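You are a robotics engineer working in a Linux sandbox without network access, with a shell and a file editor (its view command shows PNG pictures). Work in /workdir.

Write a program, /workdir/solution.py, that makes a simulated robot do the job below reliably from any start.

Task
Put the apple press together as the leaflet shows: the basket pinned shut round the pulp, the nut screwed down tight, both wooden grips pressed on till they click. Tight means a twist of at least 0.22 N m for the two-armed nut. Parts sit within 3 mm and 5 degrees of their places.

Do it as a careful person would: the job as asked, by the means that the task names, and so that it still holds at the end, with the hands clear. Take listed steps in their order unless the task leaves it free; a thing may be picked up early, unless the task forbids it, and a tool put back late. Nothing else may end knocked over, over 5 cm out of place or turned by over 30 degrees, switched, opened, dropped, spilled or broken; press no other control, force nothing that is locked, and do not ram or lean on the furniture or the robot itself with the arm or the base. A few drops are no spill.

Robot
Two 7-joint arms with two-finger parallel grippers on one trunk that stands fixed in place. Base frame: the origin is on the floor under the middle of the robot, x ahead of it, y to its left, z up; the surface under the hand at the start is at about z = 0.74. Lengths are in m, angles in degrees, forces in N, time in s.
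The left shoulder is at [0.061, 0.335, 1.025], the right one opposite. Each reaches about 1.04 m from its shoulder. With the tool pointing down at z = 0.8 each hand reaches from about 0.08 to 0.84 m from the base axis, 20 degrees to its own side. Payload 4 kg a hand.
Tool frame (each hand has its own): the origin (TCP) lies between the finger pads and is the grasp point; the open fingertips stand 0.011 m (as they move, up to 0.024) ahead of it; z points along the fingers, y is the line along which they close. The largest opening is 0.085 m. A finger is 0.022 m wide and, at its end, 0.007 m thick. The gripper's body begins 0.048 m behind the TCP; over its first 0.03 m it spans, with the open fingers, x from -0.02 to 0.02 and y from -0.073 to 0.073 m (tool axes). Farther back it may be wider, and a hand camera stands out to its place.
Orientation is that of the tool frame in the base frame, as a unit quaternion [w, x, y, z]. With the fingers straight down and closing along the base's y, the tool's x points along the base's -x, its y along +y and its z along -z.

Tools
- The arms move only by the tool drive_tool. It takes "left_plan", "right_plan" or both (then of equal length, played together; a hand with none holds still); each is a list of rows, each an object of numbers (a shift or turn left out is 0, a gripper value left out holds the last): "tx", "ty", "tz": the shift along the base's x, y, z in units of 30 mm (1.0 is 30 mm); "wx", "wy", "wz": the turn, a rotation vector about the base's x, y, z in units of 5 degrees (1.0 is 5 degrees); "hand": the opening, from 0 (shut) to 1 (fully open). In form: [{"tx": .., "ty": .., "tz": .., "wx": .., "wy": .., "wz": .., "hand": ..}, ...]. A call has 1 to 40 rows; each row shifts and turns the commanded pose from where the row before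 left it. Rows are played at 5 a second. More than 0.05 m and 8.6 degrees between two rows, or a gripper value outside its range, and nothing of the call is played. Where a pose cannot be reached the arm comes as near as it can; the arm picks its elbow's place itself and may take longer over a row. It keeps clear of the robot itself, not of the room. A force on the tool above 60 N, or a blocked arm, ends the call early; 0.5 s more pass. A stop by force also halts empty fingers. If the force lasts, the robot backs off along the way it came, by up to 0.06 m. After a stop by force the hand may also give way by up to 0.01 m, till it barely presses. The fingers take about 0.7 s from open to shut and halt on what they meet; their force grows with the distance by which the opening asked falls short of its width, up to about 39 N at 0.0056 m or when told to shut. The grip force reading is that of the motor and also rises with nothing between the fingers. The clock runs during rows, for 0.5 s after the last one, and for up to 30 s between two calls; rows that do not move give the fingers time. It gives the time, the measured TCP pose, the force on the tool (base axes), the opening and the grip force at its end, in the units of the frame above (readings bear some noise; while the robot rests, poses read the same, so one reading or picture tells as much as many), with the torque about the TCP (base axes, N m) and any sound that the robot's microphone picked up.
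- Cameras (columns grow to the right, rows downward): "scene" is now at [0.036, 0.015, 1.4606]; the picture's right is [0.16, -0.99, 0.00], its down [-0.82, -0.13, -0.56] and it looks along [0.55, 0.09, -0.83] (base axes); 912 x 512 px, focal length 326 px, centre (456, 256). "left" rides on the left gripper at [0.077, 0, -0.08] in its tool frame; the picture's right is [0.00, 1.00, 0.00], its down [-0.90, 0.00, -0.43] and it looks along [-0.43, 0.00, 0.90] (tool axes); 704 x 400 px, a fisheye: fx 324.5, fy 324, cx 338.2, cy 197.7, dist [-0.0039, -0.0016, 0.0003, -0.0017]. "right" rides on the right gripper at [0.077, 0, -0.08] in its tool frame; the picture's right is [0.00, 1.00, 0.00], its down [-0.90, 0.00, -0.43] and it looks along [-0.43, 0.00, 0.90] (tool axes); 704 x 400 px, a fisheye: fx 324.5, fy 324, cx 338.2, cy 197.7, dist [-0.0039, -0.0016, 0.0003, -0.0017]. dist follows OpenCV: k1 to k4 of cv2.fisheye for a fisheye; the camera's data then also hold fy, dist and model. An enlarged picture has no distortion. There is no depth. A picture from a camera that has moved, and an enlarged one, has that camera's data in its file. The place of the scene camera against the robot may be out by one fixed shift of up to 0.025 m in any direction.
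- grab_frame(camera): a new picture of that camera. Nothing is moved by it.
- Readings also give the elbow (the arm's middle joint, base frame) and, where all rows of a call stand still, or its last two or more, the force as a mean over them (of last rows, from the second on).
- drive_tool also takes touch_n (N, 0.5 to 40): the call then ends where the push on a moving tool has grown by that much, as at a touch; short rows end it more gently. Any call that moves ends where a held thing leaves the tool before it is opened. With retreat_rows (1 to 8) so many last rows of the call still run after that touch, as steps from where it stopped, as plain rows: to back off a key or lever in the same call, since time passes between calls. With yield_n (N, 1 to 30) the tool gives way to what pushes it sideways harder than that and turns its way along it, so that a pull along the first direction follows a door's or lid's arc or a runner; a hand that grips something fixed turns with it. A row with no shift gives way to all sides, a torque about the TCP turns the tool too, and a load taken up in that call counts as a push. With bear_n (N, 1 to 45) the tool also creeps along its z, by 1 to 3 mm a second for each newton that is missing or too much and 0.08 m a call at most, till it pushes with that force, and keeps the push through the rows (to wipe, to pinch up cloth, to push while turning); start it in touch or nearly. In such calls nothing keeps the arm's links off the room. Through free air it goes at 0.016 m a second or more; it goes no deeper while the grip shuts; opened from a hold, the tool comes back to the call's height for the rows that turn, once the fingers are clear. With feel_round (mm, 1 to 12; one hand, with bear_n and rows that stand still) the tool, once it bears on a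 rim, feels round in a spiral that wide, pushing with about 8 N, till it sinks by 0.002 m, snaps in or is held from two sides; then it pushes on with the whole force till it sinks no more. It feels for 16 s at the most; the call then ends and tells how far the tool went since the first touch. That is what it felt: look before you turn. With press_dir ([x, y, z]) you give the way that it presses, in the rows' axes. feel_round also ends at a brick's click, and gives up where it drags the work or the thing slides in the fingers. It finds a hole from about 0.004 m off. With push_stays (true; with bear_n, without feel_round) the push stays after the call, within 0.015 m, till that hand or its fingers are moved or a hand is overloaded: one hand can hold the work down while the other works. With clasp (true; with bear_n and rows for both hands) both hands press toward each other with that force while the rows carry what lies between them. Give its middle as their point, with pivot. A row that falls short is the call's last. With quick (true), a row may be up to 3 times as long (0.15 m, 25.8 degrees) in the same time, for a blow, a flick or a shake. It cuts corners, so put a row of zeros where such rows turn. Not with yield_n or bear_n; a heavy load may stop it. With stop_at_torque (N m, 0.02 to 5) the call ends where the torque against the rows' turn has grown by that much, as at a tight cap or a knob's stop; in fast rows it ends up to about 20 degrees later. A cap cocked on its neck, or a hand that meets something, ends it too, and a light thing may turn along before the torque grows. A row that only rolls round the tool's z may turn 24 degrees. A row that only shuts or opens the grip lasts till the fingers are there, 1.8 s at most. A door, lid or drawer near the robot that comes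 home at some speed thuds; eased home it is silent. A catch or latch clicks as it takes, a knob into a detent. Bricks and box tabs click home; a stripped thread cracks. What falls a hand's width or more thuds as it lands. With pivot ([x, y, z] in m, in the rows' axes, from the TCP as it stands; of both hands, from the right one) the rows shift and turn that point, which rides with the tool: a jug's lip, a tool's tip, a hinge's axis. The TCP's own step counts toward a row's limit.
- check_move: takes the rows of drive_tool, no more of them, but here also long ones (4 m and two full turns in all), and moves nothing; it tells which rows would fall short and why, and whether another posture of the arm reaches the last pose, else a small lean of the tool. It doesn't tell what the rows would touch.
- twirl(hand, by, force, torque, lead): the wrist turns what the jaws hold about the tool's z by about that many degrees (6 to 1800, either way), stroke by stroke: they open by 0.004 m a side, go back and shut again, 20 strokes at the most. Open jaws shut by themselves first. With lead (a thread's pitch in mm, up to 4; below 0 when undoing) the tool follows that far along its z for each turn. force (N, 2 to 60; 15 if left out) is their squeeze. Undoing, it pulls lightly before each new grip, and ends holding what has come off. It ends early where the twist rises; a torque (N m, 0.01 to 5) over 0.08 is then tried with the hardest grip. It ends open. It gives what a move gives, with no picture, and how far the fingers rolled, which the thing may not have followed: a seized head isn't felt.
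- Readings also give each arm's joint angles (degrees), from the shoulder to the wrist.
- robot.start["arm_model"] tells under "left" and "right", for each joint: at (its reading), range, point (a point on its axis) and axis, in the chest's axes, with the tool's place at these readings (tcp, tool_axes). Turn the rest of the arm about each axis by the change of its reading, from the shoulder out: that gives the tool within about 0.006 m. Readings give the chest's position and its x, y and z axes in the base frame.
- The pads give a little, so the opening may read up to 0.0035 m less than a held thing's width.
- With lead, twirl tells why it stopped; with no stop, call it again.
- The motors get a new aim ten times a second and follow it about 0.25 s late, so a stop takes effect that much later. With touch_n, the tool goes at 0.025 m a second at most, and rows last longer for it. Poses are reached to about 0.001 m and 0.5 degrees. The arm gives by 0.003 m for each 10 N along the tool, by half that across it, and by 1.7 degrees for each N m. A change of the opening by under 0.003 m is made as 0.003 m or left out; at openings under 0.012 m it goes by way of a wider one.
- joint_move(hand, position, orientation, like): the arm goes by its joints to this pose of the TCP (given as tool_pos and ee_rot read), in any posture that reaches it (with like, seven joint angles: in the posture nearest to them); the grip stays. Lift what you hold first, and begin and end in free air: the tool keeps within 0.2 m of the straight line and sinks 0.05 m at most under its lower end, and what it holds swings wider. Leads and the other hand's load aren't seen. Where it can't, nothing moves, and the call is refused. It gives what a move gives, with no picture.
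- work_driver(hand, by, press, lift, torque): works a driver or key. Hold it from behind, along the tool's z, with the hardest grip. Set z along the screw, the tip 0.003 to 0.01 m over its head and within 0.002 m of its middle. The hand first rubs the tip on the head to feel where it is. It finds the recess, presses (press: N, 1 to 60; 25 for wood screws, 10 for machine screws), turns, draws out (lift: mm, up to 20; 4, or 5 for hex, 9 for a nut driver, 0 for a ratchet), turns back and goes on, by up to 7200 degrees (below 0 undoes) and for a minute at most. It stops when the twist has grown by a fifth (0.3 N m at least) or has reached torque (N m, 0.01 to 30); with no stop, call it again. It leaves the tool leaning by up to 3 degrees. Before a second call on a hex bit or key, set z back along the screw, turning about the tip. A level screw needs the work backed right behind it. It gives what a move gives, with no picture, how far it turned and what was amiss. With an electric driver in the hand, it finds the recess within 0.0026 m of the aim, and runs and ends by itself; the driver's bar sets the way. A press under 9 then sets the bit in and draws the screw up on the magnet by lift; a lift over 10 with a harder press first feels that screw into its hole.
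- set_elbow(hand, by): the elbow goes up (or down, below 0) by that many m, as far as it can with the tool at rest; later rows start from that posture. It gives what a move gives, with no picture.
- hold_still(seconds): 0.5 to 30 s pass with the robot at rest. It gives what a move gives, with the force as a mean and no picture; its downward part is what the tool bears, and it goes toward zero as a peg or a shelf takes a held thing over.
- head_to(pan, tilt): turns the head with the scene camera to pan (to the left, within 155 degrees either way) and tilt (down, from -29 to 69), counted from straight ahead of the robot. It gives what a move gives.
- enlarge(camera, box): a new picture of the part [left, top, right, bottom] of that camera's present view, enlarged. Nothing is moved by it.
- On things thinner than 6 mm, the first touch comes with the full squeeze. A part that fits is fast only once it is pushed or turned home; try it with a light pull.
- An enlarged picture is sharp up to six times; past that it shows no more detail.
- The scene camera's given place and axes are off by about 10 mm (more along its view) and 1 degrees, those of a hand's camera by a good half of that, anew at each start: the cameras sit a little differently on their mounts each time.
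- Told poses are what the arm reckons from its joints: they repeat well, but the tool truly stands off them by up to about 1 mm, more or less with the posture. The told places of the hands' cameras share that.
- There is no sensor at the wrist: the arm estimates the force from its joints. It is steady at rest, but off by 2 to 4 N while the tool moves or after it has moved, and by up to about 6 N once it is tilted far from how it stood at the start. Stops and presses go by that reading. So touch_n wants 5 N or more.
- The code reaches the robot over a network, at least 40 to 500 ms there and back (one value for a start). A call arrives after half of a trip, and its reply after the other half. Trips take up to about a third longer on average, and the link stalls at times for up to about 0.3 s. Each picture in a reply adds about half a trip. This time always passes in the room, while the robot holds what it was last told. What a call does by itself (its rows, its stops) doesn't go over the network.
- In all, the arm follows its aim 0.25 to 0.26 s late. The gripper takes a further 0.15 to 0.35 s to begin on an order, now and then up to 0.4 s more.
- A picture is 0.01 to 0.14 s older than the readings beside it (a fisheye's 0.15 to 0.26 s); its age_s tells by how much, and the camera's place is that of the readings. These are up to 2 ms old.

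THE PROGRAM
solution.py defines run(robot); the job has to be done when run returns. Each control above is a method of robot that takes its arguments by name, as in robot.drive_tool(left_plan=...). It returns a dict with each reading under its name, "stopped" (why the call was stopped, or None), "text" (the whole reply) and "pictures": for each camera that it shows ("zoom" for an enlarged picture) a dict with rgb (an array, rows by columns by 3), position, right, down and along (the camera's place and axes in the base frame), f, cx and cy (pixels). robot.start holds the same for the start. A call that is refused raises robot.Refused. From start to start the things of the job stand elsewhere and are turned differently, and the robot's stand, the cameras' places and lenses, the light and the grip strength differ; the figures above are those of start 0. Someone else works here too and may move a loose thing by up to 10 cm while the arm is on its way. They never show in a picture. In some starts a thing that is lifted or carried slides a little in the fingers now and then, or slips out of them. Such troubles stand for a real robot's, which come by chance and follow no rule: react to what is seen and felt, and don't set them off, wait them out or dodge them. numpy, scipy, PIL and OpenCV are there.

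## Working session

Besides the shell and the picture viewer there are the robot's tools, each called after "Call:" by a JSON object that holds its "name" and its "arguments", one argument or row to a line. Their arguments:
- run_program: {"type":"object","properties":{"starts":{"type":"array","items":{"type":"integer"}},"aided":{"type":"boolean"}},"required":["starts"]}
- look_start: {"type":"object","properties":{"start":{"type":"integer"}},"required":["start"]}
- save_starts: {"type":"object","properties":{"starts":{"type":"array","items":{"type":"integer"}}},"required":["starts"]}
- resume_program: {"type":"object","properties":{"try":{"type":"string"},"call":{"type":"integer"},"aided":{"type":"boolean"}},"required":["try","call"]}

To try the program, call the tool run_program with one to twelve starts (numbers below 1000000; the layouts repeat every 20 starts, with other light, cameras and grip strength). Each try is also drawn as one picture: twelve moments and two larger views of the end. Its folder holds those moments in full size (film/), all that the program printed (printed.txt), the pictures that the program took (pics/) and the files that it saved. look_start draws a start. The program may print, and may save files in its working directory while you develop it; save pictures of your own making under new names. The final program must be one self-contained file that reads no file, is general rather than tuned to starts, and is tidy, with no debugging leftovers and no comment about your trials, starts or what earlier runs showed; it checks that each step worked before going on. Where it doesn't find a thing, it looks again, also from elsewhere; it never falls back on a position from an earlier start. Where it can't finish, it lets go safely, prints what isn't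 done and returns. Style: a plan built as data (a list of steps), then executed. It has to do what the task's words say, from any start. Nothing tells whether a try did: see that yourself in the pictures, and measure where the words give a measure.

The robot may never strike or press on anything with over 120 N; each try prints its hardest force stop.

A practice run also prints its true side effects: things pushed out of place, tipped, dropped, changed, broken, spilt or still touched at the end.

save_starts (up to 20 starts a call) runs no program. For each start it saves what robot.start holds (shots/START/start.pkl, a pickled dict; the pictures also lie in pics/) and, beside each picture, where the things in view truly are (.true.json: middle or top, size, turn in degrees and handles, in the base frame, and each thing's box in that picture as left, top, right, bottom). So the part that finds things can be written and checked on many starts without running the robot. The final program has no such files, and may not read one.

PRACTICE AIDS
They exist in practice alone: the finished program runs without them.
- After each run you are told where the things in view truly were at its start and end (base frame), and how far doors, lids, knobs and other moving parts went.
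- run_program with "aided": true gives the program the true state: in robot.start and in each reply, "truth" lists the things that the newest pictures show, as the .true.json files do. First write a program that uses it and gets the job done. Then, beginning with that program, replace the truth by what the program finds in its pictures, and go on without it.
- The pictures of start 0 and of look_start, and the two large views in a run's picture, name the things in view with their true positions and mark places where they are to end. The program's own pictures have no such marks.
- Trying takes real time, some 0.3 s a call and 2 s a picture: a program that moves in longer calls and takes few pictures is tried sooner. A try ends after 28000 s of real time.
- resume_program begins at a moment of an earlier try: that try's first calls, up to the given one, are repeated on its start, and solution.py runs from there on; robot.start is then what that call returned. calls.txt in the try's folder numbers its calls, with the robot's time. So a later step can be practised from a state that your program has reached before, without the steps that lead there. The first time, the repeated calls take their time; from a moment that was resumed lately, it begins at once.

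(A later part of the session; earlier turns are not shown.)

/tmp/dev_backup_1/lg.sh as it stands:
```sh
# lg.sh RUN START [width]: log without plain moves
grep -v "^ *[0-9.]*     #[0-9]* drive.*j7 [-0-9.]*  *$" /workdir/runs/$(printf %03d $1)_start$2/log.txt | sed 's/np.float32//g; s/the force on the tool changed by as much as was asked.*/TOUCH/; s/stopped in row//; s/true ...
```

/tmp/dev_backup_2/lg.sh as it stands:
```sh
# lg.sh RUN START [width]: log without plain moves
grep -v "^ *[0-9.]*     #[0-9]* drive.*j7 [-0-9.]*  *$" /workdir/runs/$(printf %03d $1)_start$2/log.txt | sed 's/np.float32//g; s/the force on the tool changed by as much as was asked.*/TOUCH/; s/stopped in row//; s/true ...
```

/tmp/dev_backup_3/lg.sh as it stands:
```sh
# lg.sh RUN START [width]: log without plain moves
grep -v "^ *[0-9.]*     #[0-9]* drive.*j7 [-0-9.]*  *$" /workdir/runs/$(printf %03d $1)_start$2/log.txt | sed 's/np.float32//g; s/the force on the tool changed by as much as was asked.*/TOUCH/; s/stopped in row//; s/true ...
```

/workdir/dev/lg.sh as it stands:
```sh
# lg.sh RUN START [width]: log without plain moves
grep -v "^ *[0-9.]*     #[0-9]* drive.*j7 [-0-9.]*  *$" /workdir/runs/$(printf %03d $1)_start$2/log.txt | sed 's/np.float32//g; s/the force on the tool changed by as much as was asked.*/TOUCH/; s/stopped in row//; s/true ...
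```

Call:
{"name": "run_program", "arguments": {
  "starts": [58,60,61,62,63,64,65,66,67,68,69,78],
  "aided": true
}}

```text
start 58: the program ran to its end; ended at 1016 s after 427 calls; force stops 0; side effects: none; picture: runs/027_start58/film.png
truly, at the start (base frame, m): iron press pan middle [0.486, 0.102, 0.83], turned -69.0 degrees; basket half with black eyes middle [0.531, 0.351, 0.783], turned -91.0 degrees; basket half with red eyes middle [0.412, 0.336, 0.783], turned 90.0 degrees; pressing disc middle [0.573, -0.121, 0.756], turned -92.0 degrees; thick steel washer middle [0.503, -0.227, 0.744], turned -98.0 degrees; brass-headed pin middle [0.351, 0.511, 0.771], turned -93.0 degrees; dark spacer block middle [0.451, -0.066, 0.747], turned -83.0 degrees; brass-headed pin middle [0.671, 0.398, 0.771], turned -74.0 degrees; dark spacer block middle [0.402, -0.169, 0.747], turned -99.0 degrees; two-armed nut middle [0.318, -0.115, 0.76], turned -95.0 degrees; wooden grip middle [0.647, -0.242, 0.761], turned -64.0 degrees; wooden grip middle [0.42, -0.247, 0.761], turned -78.0 degrees; pin holder middle [0.671, 0.398, 0.758], turned -74.0 degrees; leaflet middle [0.786, 0.065, 0.873], turned -79.0 degrees; pin holder middle [0.351, 0.511, 0.758], turned -93.0 degrees
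truly, at the end (base frame, m): iron press pan middle [0.486, 0.103, 0.83], turned -71.0 degrees; basket half with black eyes middle [0.525, 0.116, 0.813], turned -71.0 degrees; basket half with red eyes middle [0.472, 0.098, 0.813], turned 109.0 degrees; pressing disc middle [0.5, 0.107, 0.846], turned -88.0 degrees; thick steel washer middle [0.499, 0.107, 0.896], turned -60.0 degrees; brass-headed pin middle [0.472, 0.182, 0.838], turned 165.0 degrees; dark spacer block middle [0.499, 0.107, 0.869], turned -90.0 degrees; brass-headed pin middle [0.524, 0.031, 0.838], turned -151.0 degrees; dark spacer block middle [0.499, 0.107, 0.884], turned -94.0 degrees; two-armed nut middle [0.499, 0.107, 0.92], turned -147.0 degrees; wooden grip middle [0.542, 0.135, 0.941], turned 24.0 degrees; wooden grip middle [0.455, 0.079, 0.941], turned -46.0 degrees; pin holder middle [0.351, 0.511, 0.758], turned -93.0 degrees
Setback: the black-eyed half isn't where it was.
The press is put together.

start 60: the program ran to its end; ended at 1093 s after 453 calls; force stops 0; side effects: none; picture: runs/027_start60/film.png
truly, at the start (base frame, m): iron press pan middle [0.515, 0.115, 0.83], turned -103.0 degrees; basket half with black eyes middle [0.586, 0.346, 0.783], turned -56.0 degrees; basket half with red eyes middle [0.391, 0.338, 0.783], turned 71.0 degrees; pressing disc middle [0.608, -0.074, 0.756], turned -81.0 degrees; thick steel washer middle [0.383, -0.198, 0.744], turned -112.0 degrees; brass-headed pin middle [0.452, 0.5, 0.771], turned -84.0 degrees; dark spacer block middle [0.406, -0.069, 0.747], turned -63.0 degrees; brass-headed pin middle [0.598, 0.518, 0.771], turned -84.0 degrees; dark spacer block middle [0.491, -0.094, 0.747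], turned -72.0 degrees; two-armed nut middle [0.326, -0.141, 0.76], turned -93.0 degrees; wooden grip middle [0.477, -0.251, 0.761], turned -78.0 degrees; wooden grip middle [0.674, -0.283, 0.761], turned -125.0 degrees; leaflet middle [0.798, 0.113, 0.873], turned -95.0 degrees; pin holder middle [0.452, 0.5, 0.758], turned -84.0 degrees; pin holder middle [0.598, 0.518, 0.758], turned -84.0 degrees
truly, at the end (base frame, m): iron press pan middle [0.516, 0.116, 0.83], turned -110.0 degrees; basket half with black eyes middle [0.555, 0.103, 0.813], turned -109.0 degrees; basket half with red eyes middle [0.502, 0.121, 0.813], turned 71.0 degrees; pressing disc middle [0.529, 0.113, 0.846], turned -134.0 degrees; thick steel washer middle [0.53, 0.112, 0.896], turned -105.0 degrees; brass-headed pin middle [0.502, 0.036, 0.838], turned 145.0 degrees; dark spacer block middle [0.528, 0.112, 0.884], turned -50.0 degrees; brass-headed pin middle [0.554, 0.188, 0.838], turned -46.0 degrees; dark spacer block middle [0.529, 0.112, 0.869], turned -65.0 degrees; two-armed nut middle [0.529, 0.112, 0.92], turned -68.0 degrees; wooden grip middle [0.548, 0.063, 0.941], turned -119.0 degrees; wooden grip middle [0.509, 0.16, 0.941], turned -143.0 degrees; pin holder middle [0.452, 0.5, 0.758], turned -84.0 degrees; pin holder middle [0.598, 0.518, 0.758], turned -84.0 degrees
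Setback: the washer slipped out of the fingers.
Setback: the nut slipped out of the fingers.
The press is put together.

start 61: the program ran to its end; ended at 1067 s after 433 calls; force stops 0; side effects: none; picture: runs/027_start61/film.png
truly, at the start (base frame, m): iron press pan middle [0.433, 0.087, 0.83], turned -92.0 degrees; basket half with black eyes middle [0.586, 0.322, 0.783], turned -106.0 degrees; basket half with red eyes middle [0.359, 0.367, 0.783], turned 106.0 degrees; pressing disc middle [0.591, -0.087, 0.756], turned -90.0 degrees; thick steel washer middle [0.411, -0.263, 0.744], turned -121.0 degrees; brass-headed pin middle [0.47, 0.403, 0.771], turned -105.0 degrees; dark spacer block middle [0.454, -0.056, 0.747], turned -81.0 degrees; brass-headed pin middle [0.445, 0.514, 0.771], turned -105.0 degrees; dark spacer block middle [0.396, -0.136, 0.747], turned -78.0 degrees; two-armed nut middle [0.314, -0.128, 0.76], turned -82.0 degrees; wooden grip middle [0.649, -0.19, 0.761], turned -107.0 degrees; wooden grip middle [0.476, -0.255, 0.761], turned -65.0 degrees; pin holder middle [0.47, 0.403, 0.758], turned -105.0 degrees
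truly, at the end (base frame, m): iron press pan middle [0.433, 0.087, 0.83], turned -93.0 degrees; basket half with black eyes middle [0.474, 0.085, 0.813], turned -93.0 degrees; basket half with red eyes middle [0.418, 0.088, 0.813], turned 87.0 degrees; pressing disc middle [0.446, 0.087, 0.846], turned 16.0 degrees; thick steel washer middle [0.446, 0.087, 0.896], turned -97.0 degrees; brass-headed pin middle [0.441, 0.006, 0.838], turned 137.0 degrees; dark spacer block middle [0.447, 0.087, 0.869], turned -98.0 degrees; brass-headed pin middle [0.45, 0.166, 0.838], turned 134.0 degrees; dark spacer block middle [0.446, 0.087, 0.884], turned -65.0 degrees; two-armed nut middle [0.446, 0.087, 0.92], turned -169.0 degrees; wooden grip middle [0.497, 0.096, 0.941], turned -109.0 degrees; wooden grip middle [0.395, 0.077, 0.941], turned -23.0 degrees; pin holder middle [0.445, 0.514, 0.758], turned -105.0 degrees; pin holder middle [0.47, 0.403, 0.758], turned -105.0 degrees
Setback: the first spacer slipped out of the fingers.
The press is put together.

start 62: the program ran to its end; ended at 1019 s after 408 calls; force stops 0; side effects: none; picture: runs/027_start62/film.png
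truly, at the start (base frame, m): iron press pan middle [0.419, 0.096, 0.83], turned -65.0 degrees; basket half with black eyes middle [0.553, 0.342, 0.783], turned -84.0 degrees; basket half with red eyes middle [0.44, 0.334, 0.783], turned 87.0 degrees; pressing disc middle [0.547, -0.102, 0.756], turned -87.0 degrees; thick steel washer middle [0.396, -0.259, 0.744], turned -102.0 degrees; brass-headed pin middle [0.455, 0.513, 0.771], turned -96.0 degrees; dark spacer block middle [0.45, -0.07, 0.747], turned -90.0 degrees; brass-headed pin middle [0.675, 0.402, 0.771], turned -99.0 degrees; dark spacer block middle [0.449, -0.168, 0.747], turned -97.0 degrees; two-armed nut middle [0.369, -0.123, 0.76], turned -110.0 degrees; wooden grip middle [0.622, -0.225, 0.761], turned -78.0 degrees; wooden grip middle [0.667, -0.278, 0.761], turned -53.0 degrees; leaflet middle [0.739, 0.125, 0.873], turned -91.0 degrees; pin holder middle [0.675, 0.402, 0.758], turned -99.0 degrees; pin holder middle [0.455, 0.513, 0.758], turned -96.0 degrees
truly, at the end (base frame, m): iron press pan middle [0.419, 0.096, 0.83], turned -65.0 degrees; basket half with black eyes middle [0.457, 0.113, 0.813], turned -65.0 degrees; basket half with red eyes middle [0.406, 0.089, 0.813], turned 115.0 degrees; pressing disc middle [0.432, 0.102, 0.846], turned -86.0 degrees; thick steel washer middle [0.432, 0.103, 0.896], turned -79.0 degrees; brass-headed pin middle [0.399, 0.173, 0.838], turned 178.0 degrees; dark spacer block middle [0.432, 0.102, 0.869], turned -64.0 degrees; brass-headed pin middle [0.465, 0.029, 0.838], turned -169.0 degrees; dark spacer block middle [0.432, 0.102, 0.884], turned -73.0 degrees; two-armed nut middle [0.432, 0.102, 0.92], turned -66.0 degrees; wooden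 grip middle [0.41, 0.15, 0.941], turned -14.0 degrees; wooden grip middle [0.453, 0.055, 0.941], turned -21.0 degrees; pin holder middle [0.455, 0.513, 0.758], turned -96.0 degrees
Setback: the nut isn't where it was.
The press is put together.

start 63: the program ran to its end; ended at 986 s after 404 calls; force stops 0; side effects: none; picture: runs/027_start63/film.png
truly, at the start (base frame, m): iron press pan middle [0.537, 0.101, 0.83], turned -106.0 degrees; basket half with black eyes middle [0.517, 0.34, 0.783], turned -91.0 degrees; basket half with red eyes middle [0.352, 0.274, 0.783], turned 87.0 degrees; pressing disc middle [0.62, -0.103, 0.756], turned -109.0 degrees; thick steel washer middle [0.47, -0.24, 0.744], turned -57.0 degrees; brass-headed pin middle [0.413, 0.478, 0.771], turned -54.0 degrees; dark spacer block middle [0.489, -0.062, 0.747], turned -72.0 degrees; brass-headed pin middle [0.627, 0.366, 0.771], turned -85.0 degrees; dark spacer block middle [0.405, -0.107, 0.747], turned -68.0 degrees; two-armed nut middle [0.328, -0.134, 0.76], turned -93.0 degrees; wooden grip middle [0.54, -0.207, 0.761], turned -107.0 degrees; wooden grip middle [0.492, -0.168, 0.761], turned -54.0 degrees
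truly, at the end (base frame, m): iron press pan middle [0.538, 0.101, 0.83], turned -108.0 degrees; basket half with black eyes middle [0.577, 0.088, 0.813], turned -108.0 degrees; basket half with red eyes middle [0.523, 0.105, 0.813], turned 72.0 degrees; pressing disc middle [0.55, 0.097, 0.846], turned -168.0 degrees; thick steel washer middle [0.552, 0.097, 0.896], turned -57.0 degrees; brass-headed pin middle [0.525, 0.02, 0.838], turned 177.0 degrees; dark spacer block middle [0.55, 0.097, 0.869], turned -39.0 degrees; brass-headed pin middle [0.575, 0.172, 0.838], turned -150.0 degrees; dark spacer block middle [0.55, 0.097, 0.884], turned -93.0 degrees; two-armed nut middle [0.551, 0.097, 0.92], turned -64.0 degrees; wooden grip middle [0.573, 0.05, 0.941], turned -149.0 degrees; wooden grip middle [0.528, 0.144, 0.941], turned 31.0 degrees; pin holder middle [0.412, 0.479, 0.758], turned -54.0 degrees
The press is put together.

start 64: the program ran to its end; ended at 1153 s after 426 calls; force stops 0; side effects: none; picture: runs/027_start64/film.png
truly, at the start (base frame, m): iron press pan middle [0.517, 0.098, 0.83], turned -109.0 degrees; basket half with black eyes middle [0.655, 0.327, 0.783], turned -76.0 degrees; basket half with red eyes middle [0.474, 0.347, 0.783], turned 98.0 degrees; pressing disc middle [0.599, -0.111, 0.756], turned -85.0 degrees; thick steel washer middle [0.44, -0.236, 0.744], turned -82.0 degrees; brass-headed pin middle [0.35, 0.441, 0.771], turned -117.0 degrees; dark spacer block middle [0.334, -0.027, 0.747], turned -86.0 degrees; brass-headed pin middle [0.502, 0.508, 0.771], turned -120.0 degrees; dark spacer block middle [0.456, -0.162, 0.747], turned -67.0 degrees; two-armed nut middle [0.369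, -0.157, 0.76], turned -109.0 degrees; wooden grip middle [0.534, -0.236, 0.761], turned -101.0 degrees; wooden grip middle [0.537, -0.308, 0.761], turned -97.0 degrees; pin holder middle [0.35, 0.441, 0.758], turned -117.0 degrees
truly, at the end (base frame, m): iron press pan middle [0.518, 0.099, 0.83], turned -111.0 degrees; basket half with black eyes middle [0.556, 0.084, 0.813], turned -111.0 degrees; basket half with red eyes middle [0.504, 0.105, 0.813], turned 69.0 degrees; pressing disc middle [0.531, 0.094, 0.846], turned -74.0 degrees; thick steel washer middle [0.531, 0.095, 0.896], turned -44.0 degrees; brass-headed pin middle [0.502, 0.02, 0.838], turned 112.0 degrees; dark spacer block middle [0.531, 0.095, 0.884], turned -70.0 degrees; brass-headed pin middle [0.559, 0.169, 0.838], turned -95.0 degrees; dark spacer block middle [0.53, 0.094, 0.869], turned -65.0 degrees; two-armed nut middle [0.53, 0.094, 0.92], turned -111.0 degrees; wooden grip middle [0.548, 0.143, 0.941], turned -140.0 degrees; wooden grip middle [0.512, 0.045, 0.941], turned -66.0 degrees; pin holder middle [0.502, 0.508, 0.758], turned -120.0 degrees; pin holder middle [0.35, 0.441, 0.758], turned -117.0 degrees
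Setback: the fingers missed the first spacer.
The press is put together.

start 65: the program ran to its end; ended at 924 s after 392 calls; force stops 0; side effects: none; picture: runs/027_start65/film.png
truly, at the start (base frame, m): iron press pan middle [0.508, 0.085, 0.83], turned -86.0 degrees; basket half with black eyes middle [0.58, 0.302, 0.783], turned -101.0 degrees; basket half with red eyes middle [0.381, 0.331, 0.783], turned 61.0 degrees; pressing disc middle [0.543, -0.143, 0.756], turned -90.0 degrees; thick steel washer middle [0.425, -0.266, 0.744], turned -86.0 degrees; brass-headed pin middle [0.369, 0.473, 0.771], turned -78.0 degrees; dark spacer block middle [0.442, -0.062, 0.747], turned -101.0 degrees; brass-headed pin middle [0.553, 0.504, 0.771], turned -109.0 degrees; dark spacer block middle [0.398, -0.149, 0.747], turned -76.0 degrees; two-armed nut middle [0.302, -0.067, 0.76], turned -99.0 degrees; wooden grip middle [0.667, -0.198, 0.761], turned -85.0 degrees; wooden grip middle [0.476, -0.243, 0.761], turned -122.0 degrees; leaflet middle [0.807, 0.191, 0.873], turned -104.0 degrees; pin holder middle [0.369, 0.473, 0.758], turned -78.0 degrees
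truly, at the end (base frame, m): iron press pan middle [0.508, 0.085, 0.83], turned -86.0 degrees; basket half with black eyes middle [0.549, 0.088, 0.813], turned -86.0 degrees; basket half with red eyes middle [0.493, 0.084, 0.813], turned 94.0 degrees; pressing disc middle [0.522, 0.086, 0.846], turned -148.0 degrees; thick steel washer middle [0.522, 0.087, 0.896], turned -53.0 degrees; brass-headed pin middle [0.516, 0.165, 0.838], turned 172.0 degrees; dark spacer block middle [0.522, 0.086, 0.869], turned -75.0 degrees; brass-headed pin middle [0.526, 0.006, 0.838], turned 145.0 degrees; dark spacer block middle [0.521, 0.087, 0.884], turned -71.0 degrees; two-armed nut middle [0.521, 0.086, 0.92], turned -57.0 degrees; wooden grip middle [0.493, 0.129, 0.941], turned -101.0 degrees; wooden grip middle [0.55, 0.043, 0.941], turned -164.0 degrees; pin holder middle [0.369, 0.473, 0.758], turned -78.0 degrees; pin holder middle [0.552, 0.504, 0.758], turned -109.0 degrees
The press is put together.

start 66: the program ran to its end; ended at 698 s after 318 calls; force stops 0; side effects: none; picture: runs/027_start66/film.png
truly, at the start (base frame, m): iron press pan middle [0.444, 0.064, 0.83], turned -88.0 degrees; basket half with black eyes middle [0.567, 0.305, 0.783], turned -93.0 degrees; basket half with red eyes middle [0.34, 0.278, 0.783], turned 85.0 degrees; pressing disc middle [0.569, -0.127, 0.756], turned -109.0 degrees; thick steel washer middle [0.436, -0.218, 0.744], turned -108.0 degrees; brass-headed pin middle [0.484, 0.428, 0.771], turned -89.0 degrees; dark spacer block middle [0.441, -0.073, 0.747], turned -97.0 degrees; brass-headed pin middle [0.417, 0.501, 0.771], turned -104.0 degrees; dark spacer block middle [0.433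, -0.149, 0.747], turned -101.0 degrees; two-armed nut middle [0.359, -0.168, 0.76], turned -85.0 degrees; wooden grip middle [0.589, -0.259, 0.761], turned -118.0 degrees; wooden grip middle [0.497, -0.302, 0.761], turned -111.0 degrees; leaflet middle [0.798, 0.163, 0.873], turned -92.0 degrees; pin holder middle [0.484, 0.428, 0.758], turned -89.0 degrees; pin holder middle [0.417, 0.501, 0.758], turned -104.0 degrees
truly, at the end (base frame, m): iron press pan middle [0.444, 0.064, 0.83], turned -88.0 degrees; basket half with black eyes middle [0.485, 0.064, 0.813], turned -88.0 degrees; basket half with red eyes middle [0.429, 0.062, 0.813], turned 91.0 degrees; pressing disc middle [0.457, 0.064, 0.846], turned -89.0 degrees; thick steel washer middle [0.436, -0.218, 0.744], turned -108.0 degrees; brass-headed pin middle [0.46, -0.017, 0.838], turned 142.0 degrees; dark spacer block middle [0.441, -0.073, 0.747], turned -97.0 degrees; brass-headed pin middle [0.455, 0.143, 0.838], turned 138.0 degrees; dark spacer block middle [0.457, 0.064, 0.87], turned -89.0 degrees; two-armed nut middle [0.359, -0.168, 0.76], turned -85.0 degrees; wooden grip middle [0.589, -0.259, 0.761], turned -118.0 degrees; wooden grip middle [0.497, -0.302, 0.761], turned -111.0 degrees; pin holder middle [0.417, 0.501, 0.758], turned -104.0 degrees; pin holder middle [0.484, 0.428, 0.758], turned -89.0 degrees
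Setback: the first pin slipped out of the fingers.
Setback: the fingers missed the disc.
Setback: the fingers missed the second spacer.
Setback: the fingers missed the second spacer.
Setback: the fingers missed the second spacer.
Setback: the fingers missed the second spacer.
Setback: the fingers missed the second spacer.
Setback: the fingers missed the second spacer.
Not done: put on the second spacer; put on the washer; set the nut on the thread; screw the nut down tight; set the first grip on its stud; press the first grip home; set the second grip on its stud; press the second grip home.

start 67: the program ran to its end; ended at 1218 s after 476 calls; force stops 0; side effects: none; picture: runs/027_start67/film.png
truly, at the start (base frame, m): iron press pan middle [0.505, 0.102, 0.83], turned -98.0 degrees; basket half with black eyes middle [0.589, 0.314, 0.783], turned -96.0 degrees; basket half with red eyes middle [0.378, 0.33, 0.783], turned 108.0 degrees; pressing disc middle [0.608, -0.125, 0.756], turned -102.0 degrees; thick steel washer middle [0.408, -0.234, 0.744], turned -82.0 degrees; brass-headed pin middle [0.398, 0.481, 0.771], turned -104.0 degrees; dark spacer block middle [0.474, -0.043, 0.747], turned -91.0 degrees; brass-headed pin middle [0.568, 0.529, 0.771], turned -74.0 degrees; dark spacer block middle [0.459, -0.152, 0.747], turned -86.0 degrees; two-armed nut middle [0.341, -0.096, 0.76], turned -87.0 degrees; wooden grip middle [0.485, -0.283, 0.761], turned -79.0 degrees; wooden grip middle [0.627, -0.272, 0.761], turned -128.0 degrees; leaflet middle [0.773, 0.172, 0.873], turned -84.0 degrees
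truly, at the end (base frame, m): iron press pan middle [0.505, 0.103, 0.83], turned -101.0 degrees; basket half with black eyes middle [0.547, 0.095, 0.813], turned -101.0 degrees; basket half with red eyes middle [0.491, 0.105, 0.813], turned 79.0 degrees; pressing disc middle [0.518, 0.099, 0.846], turned -171.0 degrees; thick steel washer middle [0.519, 0.1, 0.896], turned -35.0 degrees; brass-headed pin middle [0.534, 0.179, 0.838], turned 111.0 degrees; dark spacer block middle [0.518, 0.1, 0.884], turned -14.0 degrees; brass-headed pin middle [0.504, 0.021, 0.838], turned 156.0 degrees; dark spacer block middle [0.518, 0.1, 0.869], turned -79.0 degrees; two-armed nut middle [0.518, 0.1, 0.92], turned -178.0 degrees; wooden grip middle [0.466, 0.098, 0.941], turned -14.0 degrees; wooden grip middle [0.57, 0.102, 0.941], turned -28.0 degrees; pin holder middle [0.398, 0.481, 0.758], turned -104.0 degrees; pin holder middle [0.568, 0.529, 0.758], turned -74.0 degrees
Setback: the second pin slipped out of the fingers.
Setback: the washer slipped out of the fingers.
Setback: the fingers missed the washer.
The press is put together.

start 68: the program ran to its end; ended at 938 s after 409 calls; force stops 0; side effects: none; picture: runs/027_start68/film.png
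truly, at the start (base frame, m): iron press pan middle [0.47, 0.122, 0.83], turned -91.0 degrees; basket half with black eyes middle [0.591, 0.351, 0.783], turned -86.0 degrees; basket half with red eyes middle [0.372, 0.319, 0.783], turned 95.0 degrees; pressing disc middle [0.545, -0.09, 0.756], turned -88.0 degrees; thick steel washer middle [0.419, -0.211, 0.744], turned -90.0 degrees; brass-headed pin middle [0.466, 0.526, 0.771], turned -121.0 degrees; dark spacer block middle [0.415, -0.062, 0.747], turned -74.0 degrees; brass-headed pin middle [0.553, 0.511, 0.771], turned -111.0 degrees; dark spacer block middle [0.435, -0.149, 0.747], turned -92.0 degrees; two-armed nut middle [0.293, -0.126, 0.76], turned -88.0 degrees; wooden grip middle [0.485, -0.275, 0.761], turned -105.0 degrees; wooden grip middle [0.548, -0.21, 0.761], turned -72.0 degrees; leaflet middle [0.772, -0.008, 0.873], turned -106.0 degrees; pin holder middle [0.553, 0.511, 0.758], turned -111.0 degrees; pin holder middle [0.466, 0.526, 0.758], turned -121.0 degrees
truly, at the end (base frame, m): iron press pan middle [0.472, 0.124, 0.83], turned -97.0 degrees; basket half with black eyes middle [0.513, 0.118, 0.813], turned -97.0 degrees; basket half with red eyes middle [0.457, 0.125, 0.813], turned 83.0 degrees; pressing disc middle [0.486, 0.122, 0.846], turned -165.0 degrees; thick steel washer middle [0.486, 0.122, 0.896], turned -69.0 degrees; brass-headed pin middle [0.495, 0.2, 0.838], turned 113.0 degrees; dark spacer block middle [0.486, 0.123, 0.884], turned -76.0 degrees; brass-headed pin middle [0.475, 0.043, 0.838], turned 129.0 degrees; dark spacer block middle [0.485, 0.123, 0.869], turned -83.0 degrees; two-armed nut middle [0.486, 0.123, 0.92], turned -131.0 degrees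; wooden grip middle [0.452, 0.083, 0.941], turned -55.0 degrees; wooden grip middle [0.519, 0.162, 0.941], turned 19.0 degrees; pin holder middle [0.465, 0.526, 0.758], turned -121.0 degrees; pin holder middle [0.553, 0.51, 0.758], turned -111.0 degrees
The press is put together.

start 69: the program ran to its end; ended at 898 s after 393 calls; force stops 0; side effects: none; picture: runs/027_start69/film.png
truly, at the start (base frame, m): iron press pan middle [0.479, 0.092, 0.83], turned -83.0 degrees; basket half with black eyes middle [0.601, 0.352, 0.783], turned -79.0 degrees; basket half with red eyes middle [0.4, 0.339, 0.783], turned 51.0 degrees; pressing disc middle [0.582, -0.123, 0.756], turned -91.0 degrees; thick steel washer middle [0.343, -0.214, 0.744], turned -110.0 degrees; brass-headed pin middle [0.372, 0.516, 0.771], turned -103.0 degrees; dark spacer block middle [0.39, -0.068, 0.747], turned -85.0 degrees; brass-headed pin middle [0.645, 0.509, 0.771], turned -74.0 degrees; dark spacer block middle [0.462, -0.159, 0.747], turned -106.0 degrees; two-armed nut middle [0.3, -0.022, 0.76], turned -97.0 degrees; wooden grip middle [0.551, -0.229, 0.761], turned -121.0 degrees; wooden grip middle [0.548, -0.288, 0.761], turned -88.0 degrees
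truly, at the end (base frame, m): iron press pan middle [0.479, 0.093, 0.83], turned -85.0 degrees; basket half with black eyes middle [0.52, 0.096, 0.813], turned -85.0 degrees; basket half with red eyes middle [0.464, 0.092, 0.813], turned 95.0 degrees; pressing disc middle [0.492, 0.095, 0.846], turned -158.0 degrees; thick steel washer middle [0.493, 0.095, 0.896], turned -100.0 degrees; brass-headed pin middle [0.485, 0.173, 0.838], turned 151.0 degrees; dark spacer block middle [0.493, 0.094, 0.884], turned -77.0 degrees; brass-headed pin middle [0.499, 0.014, 0.838], turned 173.0 degrees; dark spacer block middle [0.493, 0.093, 0.869], turned -101.0 degrees; two-armed nut middle [0.493, 0.094, 0.92], turned -55.0 degrees; wooden grip middle [0.522, 0.052, 0.941], turned -91.0 degrees; wooden grip middle [0.463, 0.137, 0.941], turned -93.0 degrees; pin holder middle [0.372, 0.516, 0.758], turned -103.0 degrees; pin holder middle [0.645, 0.509, 0.758], turned -74.0 degrees
The press is put together.

start 78: the program ran to its end; ended at 933 s after 399 calls; force stops 0; side effects: none; picture: runs/027_start78/film.png
truly, at the start (base frame, m): iron press pan middle [0.486, 0.102, 0.83], turned -69.0 degrees; basket half with black eyes middle [0.531, 0.351, 0.783], turned -91.0 degrees; basket half with red eyes middle [0.412, 0.336, 0.783], turned 90.0 degrees; pressing disc middle [0.573, -0.121, 0.756], turned -92.0 degrees; thick steel washer middle [0.503, -0.227, 0.744], turned -98.0 degrees; brass-headed pin middle [0.351, 0.511, 0.771], turned -93.0 degrees; dark spacer block middle [0.451, -0.066, 0.747], turned -83.0 degrees; brass-headed pin middle [0.671, 0.398, 0.771], turned -74.0 degrees; dark spacer block middle [0.402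, -0.169, 0.747], turned -99.0 degrees; two-armed nut middle [0.318, -0.115, 0.76], turned -95.0 degrees; wooden grip middle [0.647, -0.242, 0.761], turned -64.0 degrees; wooden grip middle [0.42, -0.247, 0.761], turned -78.0 degrees
truly, at the end (base frame, m): iron press pan middle [0.486, 0.102, 0.83], turned -69.0 degrees; basket half with black eyes middle [0.525, 0.116, 0.813], turned -70.0 degrees; basket half with red eyes middle [0.473, 0.097, 0.813], turned 110.0 degrees; pressing disc middle [0.5, 0.108, 0.846], turned -40.0 degrees; thick steel washer middle [0.5, 0.107, 0.896], turned -74.0 degrees; brass-headed pin middle [0.471, 0.182, 0.838], turned 156.0 degrees; dark spacer block middle [0.499, 0.106, 0.869], turned -89.0 degrees; brass-headed pin middle [0.526, 0.032, 0.838], turned -154.0 degrees; dark spacer block middle [0.499, 0.107, 0.884], turned -109.0 degrees; two-armed nut middle [0.499, 0.107, 0.92], turned -157.0 degrees; wooden grip middle [0.451, 0.086, 0.941], turned -20.0 degrees; wooden grip middle [0.547, 0.127, 0.941], turned -115.0 degrees; pin holder middle [0.351, 0.511, 0.758], turned -93.0 degrees
The press is put together.
```

```bash
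cd /workdir; sh dev/lg.sh 27 66 220 > /tmp/l66.txt; grep -n 'STEP\|SAY' /tmp/l66.txt; n=$(grep -n "STEP set_on ('disc'" /tmp/l66.txt | head -1 | cut -d: -f1); sed -n "$n,+25p" /tmp/l66.txt; echo ......; n=$(grep -n "STEP set_on ('second spacer'" /tmp/l66.txt | head -1 | cut -d: -f1); sed -n "$n,+45p" /tmp/l66.txt
```

```text
1:   0.0 STEP find_pan () 0 call 0
2:  13.2 STEP calibrate ('right',) 0 call 4
6:  33.0 STEP calibrate ('left',) 0 call 13
10:  59.3 STEP find_parts () 0 call 22
69: 102.3 STEP set_on ('black-eyed half',) 0 call 52
91: 150.8 STEP set_on ('red-eyed half',) 0 call 72
113: 197.3 STEP set_on ('first pin',) 0 call 92
122: 220.4 SAY Setback: the first pin slipped out of the fingers.
123: 220.4 STEP set_on ('first pin',) 1 call 102
177: 288.7 STEP set_on ('second pin',) 0 call 136
204: 330.0 STEP set_on ('disc',) 0 call 156
211: 349.2 SAY Setback: the fingers missed the disc.
212: 349.2 STEP set_on ('disc',) 1 call 163
258: 407.0 STEP set_on ('first spacer',) 0 call 190
280: 446.4 STEP set_on ('second spacer',) 0 call 209
285: 466.3 SAY Setback: the fingers missed the second spacer.
286: 466.3 STEP set_on ('second spacer',) 1 call 216
337: 516.4 SAY Setback: the fingers missed the second spacer.
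338: 516.4 STEP set_on ('second spacer',) 2 call 237
368: 559.4 SAY Setback: the fingers missed the second spacer.
369: 559.4 STEP set_on ('second spacer',) 3 call 257
399: 604.9 SAY Setback: the fingers missed the second spacer.
400: 604.9 STEP set_on ('second spacer',) 4 call 277
430: 649.3 SAY Setback: the fingers missed the second spacer.
431: 649.3 STEP set_on ('second spacer',) 5 call 297
462: 691.2 SAY Setback: the fingers missed the second spacer.
463: 691.2 STEP park () 0 call 317
464: 697.6 SAY Not done: put on the second spacer; put on the washer; set the nut on the thread; screw the nut down tight; set the first grip on its stud; press the first grip home; set the second grip on its stud; press the
 330.0 STEP set_on ('disc',) 0 call 156
 330.0   > plan disc ('right', 'pitch 25', 'wrist 59', 'strain 0.05') cpu 0.3
 343.0       TRUTH cassia jar [ 883. -435.  795.] tilt 0 yaw -102.0 foot 0.74
 343.0   fit #160 DISC q 0.93 [ 567.7 -127.2  740.3] yaw -10.1 tilt 0.0 d [-0.4 -0.2  0.3] | E [-1.3 -0.2  0.3] yaw 98.9 tt 0
 343.0   > evidence disc 0.79 q 0.93 score 0.86 share 1.00 tilt 0 [ 568. -127.  756.]  cpu 0.0
 344.8       TRUTH pressing disc [ 619. -156.  756.] tilt 0 yaw -109.0 foot 0.74
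 347.4     #162 drive r [ 566.6 -138.7  792.4] yaw -100.2 lean 25.1 F [0.7, 1.2, 0.7] w 0.0604 j7 60.2 {'touch_n': 6} [" 10 (right hand): TOUCH
 349.2 SAY Setback: the fingers missed the disc.
 349.2 STEP set_on ('disc',) 1 call 163
 354.1   fit #167 DISC q 0.94 [ 618.7 -153.9  739.9] yaw -0.9 tilt 0.0 d [-1.  -0.8 -0.1] | E [-1.3  0.1 -0.1] yaw 107.1 tt 0
 354.1   fit #167 DISC q 0.95 [ 618.7 -154.   739.9] yaw -1.1 tilt 0.0 d [-3.5 -0.8 -0.1] | E [-1.3  0.  -0.1] yaw 106.9 tt 0
 354.1   > evidence disc 0.89 q 0.95 score 0.94 share 1.00 tilt 0 [ 619. -154.  756.] {'doubt': 0.15} cpu 0.0
 361.8   fit #171 DISC q 0.84 [ 618.4 -152.9  740. ] yaw -4.2 tilt 0.0 d [-0.3  1.   0.1] | E [-1.6  1.1  0. ] yaw 103.8 tt 0
 361.8   fit #171 DISC q 0.84 [ 618.5 -152.9  740.1] yaw -3.0 tilt 0.0 d [-2.7  1.   0.1] | E [-1.5  1.1  0.1] yaw 105.0 tt 0
 361.8   fit #171 DISC q 0.88 [ 618.5 -152.9  740.2] yaw -1.8 tilt 0.4 d [0.  0.1 0.1] | E [-1.5  1.1  0.2] yaw 106.2 tt 0
 361.8   fit #171 DISC q 0.87 [ 618.5 -152.9  740.2] yaw -0.9 tilt 0.4 d [ 0.  -5.4 -0.8] | E [-1.5  1.1  0.2] yaw 107.1 tt 0
 361.8   fit #171 DISC q 0.87 [ 618.5 -152.9  740.2] yaw -1.3 tilt 0.3 d [ 3.9 -3.8 -0.8] | E [-1.5  1.1  0.2] yaw 106.7 tt 0
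 361.8   fit #171 DISC q 0.87 [ 618.5 -152.9  740.2] yaw -1.2 tilt 0.3 d [ 5.5  0.1 -0.9] | E [-1.5  1.1  0.2] yaw 106.8 tt 0
 361.8   fit #171 DISC q 0.89 [ 618.4 -152.9  740.2] yaw -2.5 tilt 0.4 d [ 3.9  3.9 -0.8] | E [-1.6  1.1  0.2] yaw 105.5 tt 0
 361.8   fit #171 DISC q 0.87 [ 618.5 -152.9  740.2] yaw -2.6 tilt 0.3 d [-0.   5.5 -0.8] | E [-1.5  1.1  0.2] yaw 105.4 tt 0
 361.8   fit #171 DISC q 0.87 [ 618.5 -152.9  740.2] yaw -2.5 tilt 0.3 d [-3.9  3.9 -0.8] | E [-1.5  1.1  0.2] yaw 105.5 tt 0
 361.8   fit #171 DISC q 0.87 [ 618.5 -152.9  740.2] yaw -1.8 tilt 0.3 d [-5.5  0.1 -0.8] | E [-1.5  1.1  0.2] yaw 106.2 tt 0
 361.8   fit #171 DISC q 0.87 [ 618.5 -152.9  740.2] yaw -1.1 tilt 0.3 d [-3.9 -3.8 -0.8] | E [-1.5  1.1  0.2] yaw 106.9 tt 0
 361.8   fit #171 DISC q 0.45 [ 619.7 -149.1  730.5] yaw 1.4 tilt 18.2 d [  1.2  -6.4 -13.3] | E [-0.3  4.9 -9.5] yaw 109.4 tt 0
 361.8   fit #171 DISC q 0.45 [ 615.7 -151.5  734.6] yaw -4.9 tilt 22.9 d [ 4.5 -5.8 -9.2] | E [-4.3  2.5 -5.4] yaw 103.1 tt 0
 361.8   fit #171 DISC q 0.36 [ 613.5 -150.8  732.6] yaw -15.2 tilt 27.4 d [  5.4   2.1 -11.3] | E [-6.5  3.2 -7.4] yaw 92.8 tt 0
......
 446.4 STEP set_on ('second spacer',) 0 call 209
 446.4   > plan second spacer ('left', 'pitch 0', 'wrist -61', 'strain 0.52') cpu 0.2
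 460.3   fit #213 SPACER q 0.96 [441.9 -72.6 740.5] yaw -1.4 tilt 0.0 d [ 2.2 -0.5  0.4] | E [0.9 0.4 0.5] yaw 95.6 tt 0
 460.3   > evidence second spacer 0.52 q 0.96 score 0.53 share 1.00 tilt 0 [442. -73. 748.]  cpu 0.0
 464.5     #215 drive l [441.9 -72.9 780.5] yaw 73.2 lean 0.3 F [-0.1, 0.7, 1.0] w 0.07 j7 21.5 {'touch_n': 6} [" 10 (left hand): TOUCH
 466.3 SAY Setback: the fingers missed the second spacer.
 466.3 STEP set_on ('second spacer',) 1 call 216
 476.9   fit #221 SPACER q 0.99 [439.6 -73.1 740.1] yaw -0.1 tilt 0.0 d [ 1.6 -0.4  0.1] | E [-1.4 -0.1  0.1] yaw 96.9 tt 0
 476.9   fit #221 SPACER q 0.99 [439.6 -73.1 740.1] yaw -0.0 tilt 0.0 d [0.1 1.1 0.1] | E [-1.4 -0.1  0.1] yaw 97.0 tt 0
 476.9   fit #221 SPACER q 0.29 [433.8 -66.3 765. ] yaw 165.3 tilt 89.4 d [-2.4 -0.8  0. ] | E [-7.2  6.7 25. ] yaw -97.7 tt 0
 476.9   > evidence second spacer 0.85 q 0.99 score 0.86 share 1.00 tilt 0 [440. -73. 748.] {'doubt': 0.15} cpu 0.0
 476.9   fit #222 SPACER q 0.32 [431.9 -63.7 764.9] yaw -178.8 tilt 88.7 d [-1.9  1.1 -0.1] | E [-9.1  9.3 24.9] yaw -81.8 tt 0
 476.9   fit #222 SPACER q 0.99 [439.7 -73.2 740.1] yaw 0.6 tilt 0.0 d [ 1.4 -0.9  0.1] | E [-1.3 -0.2  0.1] yaw 97.6 tt 0
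 476.9   fit #222 SPACER q 0.29 [438.7 -66.1 765.1] yaw -45.0 tilt 90.2 d [-1.8  0.8  0.1] | E [-2.3  6.9 25.1] yaw 52.0 tt 0
 476.9   > evidence second spacer 0.85 q 0.99 score 0.86 share 1.00 tilt 0 [440. -73. 748.] {'doubt': 0.15} cpu 0.0
 476.9   fit #223 SPACER q 0.31 [451.4 -71.1 765.1] yaw -140.9 tilt 90.3 d [1.6 0.2 0.1] | E [10.4  1.9 25.1] yaw -43.9 tt 0
 476.9   fit #223 SPACER q 0.99 [439.5 -73.3 740.1] yaw -0.5 tilt 0.0 d [-2.  -1.   0.1] | E [-1.5 -0.3  0.1] yaw 96.5 tt 0
 476.9   fit #223 SPACER q 0.36 [461.9 -70.  764.8] yaw -175.1 tilt 89.4 d [-0.7  0.8 -0.2] | E [20.9  3.  24.8] yaw -78.1 tt 0
 476.9   > evidence second spacer 0.85 q 0.99 score 0.86 share 1.00 tilt 0 [440. -73. 748.] {'doubt': 0.15} cpu 0.0
 476.9   fit #224 SPACER q 0.32 [431.3 -79.6 764.9] yaw -100.7 tilt 89.2 d [-0.8 -2.6 -0.1] | E [-9.7 -6.6 24.9] yaw -3.7 tt 0
 476.9   fit #224 SPACER q 0.98 [439.6 -73.1 740.1] yaw 0.1 tilt 0.0 d [-1.1  0.7  0.1] | E [-1.4 -0.1  0.1] yaw 97.1 tt 0
 476.9   fit #224 SPACER q 0.31 [434.4 -82.2 765.1] yaw -150.8 tilt 90.0 d [ 0.1 -2.1  0.1] | E [-6.6 -9.2 25.1] yaw -53.8 tt 0
 476.9   > evidence second spacer 0.84 q 0.98 score 0.86 share 1.00 tilt 0 [440. -73. 748.] {'doubt': 0.15} cpu 0.0
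 476.9   fit #225 SPACER q 0.32 [446.3 -78.8 764.9] yaw -83.8 tilt 89.5 d [-1.5 -1.8 -0.1] | E [ 5.3 -5.8 24.9] yaw 13.2 tt 0
 476.9   fit #225 SPACER q 0.99 [439.6 -73.  740.1] yaw 0.3 tilt 0.0 d [-1.1  0.8  0.1] | E [-1.4 -0.   0.1] yaw 97.3 tt 0
 476.9   fit #225 SPACER q 0.39 [459.7 -81.1 764.7] yaw 151.0 tilt 88.1 d [ 2.   2.5 -0.3] | E [18.7 -8.1 24.7] yaw -112.0 tt 0
 476.9   > evidence second spacer 0.85 q 0.99 score 0.86 share 1.00 tilt 0 [440. -73. 748.] {'doubt': 0.15} cpu 0.0
 476.9   fit #226 SPACER q 0.33 [431.9 -48.5 765.1] yaw 176.5 tilt 90.1 d [-0.8 -0.7  0.1] | E [-9.1 24.5 25.1] yaw -86.5 tt 0
 476.9   fit #226 SPACER q 0.99 [439.7 -73.2 740.1] yaw 0.1 tilt 0.0 d [ 0.2 -8.   0.1] | E [-1.3 -0.2  0.1] yaw 97.1 tt 0
 476.9   fit #226 SPACER q 0.37 [444.6 -66.6 765.2] yaw -106.1 tilt 90.4 d [-0.8  0.1  0.2] | E [ 3.6  6.4 25.2] yaw -9.1 tt 0
 476.9   > evidence second spacer 0.85 q 0.99 score 0.86 share 1.00 tilt 0 [440. -73. 748.] {'doubt': 0.15} cpu 0.0
 491.2   fit #230 SPACER q 0.83 [439.7 -72.7 740.7] yaw -3.9 tilt 0.0 d [0.2 0.6 0.5] | E [-1.3  0.3  0.7] yaw 93.1 tt 0
 491.2   fit #230 SPACER q 0.83 [439.7 -72.7 740.6] yaw -3.5 tilt 0.0 d [0.1 2.1 0.6] | E [-1.3  0.3  0.6] yaw 93.5 tt 0
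 491.2   fit #230 SPACER q 0.28 [449.6 -65.8 765.2] yaw 37.7 tilt 93.3 d [-2.5 -0.7  0.2] | E [ 8.6  7.2 25.2] yaw 134.7 tt 0
 491.2   fit #230 SPACER q 0.91 [439.5 -72.7 740.9] yaw -7.0 tilt 1.6 d [-0.1  0.   0.3] | E [-1.5  0.3  0.9] yaw 90.0 tt 0
 491.2   fit #230 SPACER q 0.91 [439.5 -72.7 740.9] yaw -7.4 tilt 1.6 d [-0.1 -2.6 -0.2] | E [-1.5  0.3  0.9] yaw 89.6 tt 0
 491.2   fit #230 SPACER q 0.91 [439.5 -72.7 740.9] yaw -7.4 tilt 1.7 d [ 1.7 -1.8 -0.2] | E [-1.5  0.3  0.9] yaw 89.6 tt 0
 491.2   fit #230 SPACER q 0.91 [439.5 -72.7 740.9] yaw -6.1 tilt 1.8 d [ 2.4 -0.  -0.2] | E [-1.5  0.3  0.9] yaw 90.9 tt 0
 491.2   fit #230 SPACER q 0.91 [439.5 -72.7 740.9] yaw -7.0 tilt 1.8 d [ 1.7  1.8 -0.2] | E [-1.5  0.3  0.9] yaw 90.0 tt 0
 491.2   fit #230 SPACER q 0.91 [439.5 -72.7 740.9] yaw -7.2 tilt 1.6 d [-0.1  2.6 -0.2] | E [-1.5  0.3  0.9] yaw 89.8 tt 0
 491.2   fit #230 SPACER q 0.91 [439.6 -72.7 740.9] yaw -7.7 tilt 1.4 d [-1.9  1.8 -0.2] | E [-1.4  0.3  0.9] yaw 89.3 tt 0
 491.2   fit #230 SPACER q 0.91 [439.6 -72.7 740.9] yaw -7.5 tilt 1.4 d [-2.7 -0.  -0.2] | E [-1.4  0.3  0.9] yaw 89.5 tt 0
 491.2   fit #230 SPACER q 0.91 [439.6 -72.7 740.9] yaw -7.6 tilt 1.4 d [-1.9 -1.8 -0.2] | E [-1.4  0.3  0.9] yaw 89.4 tt 0
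 491.2   fit #230 SPACER q 0.91 [439.5 -72.7 740.9] yaw -7.0 tilt 1.6 d [-0.1 -4.8 -1.5] | E [-1.5  0.3  0.9] yaw 90.0 tt 0
 491.2   fit #230 SPACER q 0.90 [439.5 -72.7 740.9] yaw -6.2 tilt 2.0 d [ 3.2 -3.4 -1.5] | E [-1.5  0.3  0.9] yaw 90.8 tt 0
 491.2   fit #230 SPACER q 0.89 [439.5 -72.7 740.9] yaw -6.1 tilt 2.0 d [ 4.6 -0.  -1.5] | E [-1.5  0.3  0.9] yaw 90.9 tt 0
```

```bash
cd /workdir; sed -n '280,462p' /tmp/l66.txt | grep -v ' fit #\|evidence' | cut -c1-200; grep -n '#21[2-6] ' runs/027_start66/log.txt | cut -c1-260;  sh dev/lg.sh 27 64 200 | grep -B8 'missed the first spacer' | cut -c1-200
```

```text
 446.4 STEP set_on ('second spacer',) 0 call 209
 446.4   > plan second spacer ('left', 'pitch 0', 'wrist -61', 'strain 0.52') cpu 0.2
 464.5     #215 drive l [441.9 -72.9 780.5] yaw 73.2 lean 0.3 F [-0.1, 0.7, 1.0] w 0.07 j7 21.5 {'touch_n': 6} [" 10 (left hand): TOUCH
 466.3 SAY Setback: the fingers missed the second spacer.
 466.3 STEP set_on ('second spacer',) 1 call 216
 491.2   > inspect second spacer True [439.75 -72.71 748.39] tilt 2 cpu 7.4
 491.2   > plan second spacer ('left', 'pitch 0', 'wrist -50', 'strain 0.52') cpu 0.2
 514.5     #236 drive l [442.3 -73.4 781.1] yaw 84.9 lean 0.5 F [0.6, 0.7, 2.0] w 0.07 j7 10.6 {'touch_n': 6} [" 9 (left hand): TOUCH
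 516.4 SAY Setback: the fingers missed the second spacer.
 516.4 STEP set_on ('second spacer',) 2 call 237
 540.3   > inspect second spacer True [439.66 -72.63 748.21] tilt 0 cpu 1.6
 540.3   > plan second spacer ('left', 'pitch 0', 'wrist -47', 'strain 0.51') cpu 0.2
 557.6     #256 drive l [441.7 -73.5 781.6] yaw 84.8 lean 0.3 F [0.4, 1.6, 2.2] w 0.07 j7 10.9 {'touch_n': 6} [" 9 (left hand): TOUCH
 559.4 SAY Setback: the fingers missed the second spacer.
 559.4 STEP set_on ('second spacer',) 3 call 257
 585.9   > inspect second spacer True [439.37 -72.71 748.85] tilt 0 cpu 1.6
 585.9   > plan second spacer ('left', 'pitch 0', 'wrist -51', 'strain 0.51') cpu 0.1
 603.1     #276 drive l [442.7 -73.1 781.1] yaw 84.0 lean 0.3 F [0.0, 0.5, 2.0] w 0.07 j7 12.4 {'touch_n': 6} [" 8 (left hand): TOUCH
 604.9 SAY Setback: the fingers missed the second spacer.
 604.9 STEP set_on ('second spacer',) 4 call 277
 629.2   > inspect second spacer True [439.54 -73.48 747.33] tilt 0 cpu 1.6
 629.2   > plan second spacer ('left', 'pitch 0', 'wrist -64', 'strain 0.54') cpu 0.1
 647.5     #296 drive l [442.  -72.8 780.9] yaw 70.2 lean 0.5 F [0.5, 0.6, 1.7] w 0.07 j7 24.7 {'touch_n': 6} [" 9 (left hand): TOUCH
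 649.3 SAY Setback: the fingers missed the second spacer.
 649.3 STEP set_on ('second spacer',) 5 call 297
 672.4   > inspect second spacer True [439.4  -73.28 747.85] tilt 0 cpu 1.5
 672.4   > plan second spacer ('left', 'pitch 0', 'wrist -44', 'strain 0.51') cpu 0.1
 689.5     #316 drive l [442.  -73.6 781.3] yaw 87.7 lean 0.2 F [0.8, 0.8, 2.0] w 0.07 j7 9.1 {'touch_n': 6} [" 8 (left hand): TOUCH
 691.2 SAY Setback: the fingers missed the second spacer.
393: 460.3     #212 drive l [439.1 -71.9 832.2] yaw 71.9 lean 0.1 F [0.5, 0.1, 1.6] w 0.07 j7 24.8  
394: 460.3   fit #213 SPACER q 0.96 [441.9 -72.6 740.5] yaw -1.4 tilt 0.0 d [ 2.2 -0.5  0.4] | true-err [0.9 0.4 0.5] yaw 95.6 truetilt 0
396: 462.0     #214 drive l [441.5 -72.8 813.1] yaw 73.3 lean 0.4 F [-0.4, 0.5, 2.8] w 0.07 j7 23.6  
397: 464.5     #215 drive l [441.9 -72.9 780.5] yaw 73.2 lean 0.3 F [-0.1, 0.7, 1.0] w 0.07 j7 21.5 {'touch_n': 6} ["stopped in row 10 (left hand): the force on the tool changed by as much as was asked; the commanded pose now lies on the row's line, as far alo
398: 466.3     #216 drive l [441.4 -73.2 850.9] yaw 73.7 lean 0.1 F [0.1, 0.6, 1.7] w 0.07 j7 24.2  
 387.1   fit #154 DISC q 0.89 [530.   93.3 854.9] yaw -97.0 tilt 1.7 d [-0.1  0.1  8.9] | E [-0.   0.3 24.9] yaw -25.0 tt 0
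 387.1   > sits disc True [-0.69 -0.25 -2.81] tilt 0.6 cpu 2.0
 387.1 STEP set_on ('first spacer',) 0 call 154
 387.1   > plan first spacer ('right', 'pitch 0', 'wrist 6', 'strain 0.07') cpu 0.4
 395.7   fit #157 SPACER q 0.97 [ 456.4 -162.8  740.3] yaw 0.0 tilt 0.0 d [ 0.6 -0.1  0.2] | E [ 0.4 -0.8  0.3] yaw 67.0 tt 0
 395.7   > evidence first spacer 0.48 q 0.97 score 0.50 share 1.00 tilt 0 [ 456. -163.  748.]  cpu 0.0
 402.0       TRUTH dark spacer block [497. -89. 747.] tilt 0 yaw -64.0 foot 0.74
 402.0     #159 drive r [ 456.2 -163.3  762.6] yaw -150.0 lean 0.2 F [-0.6, -0.2, -0.1] w 0.0704 j7 -17.8 {'touch_n': 6} 
 408.8 SAY Setback: the fingers missed the first spacer.
```

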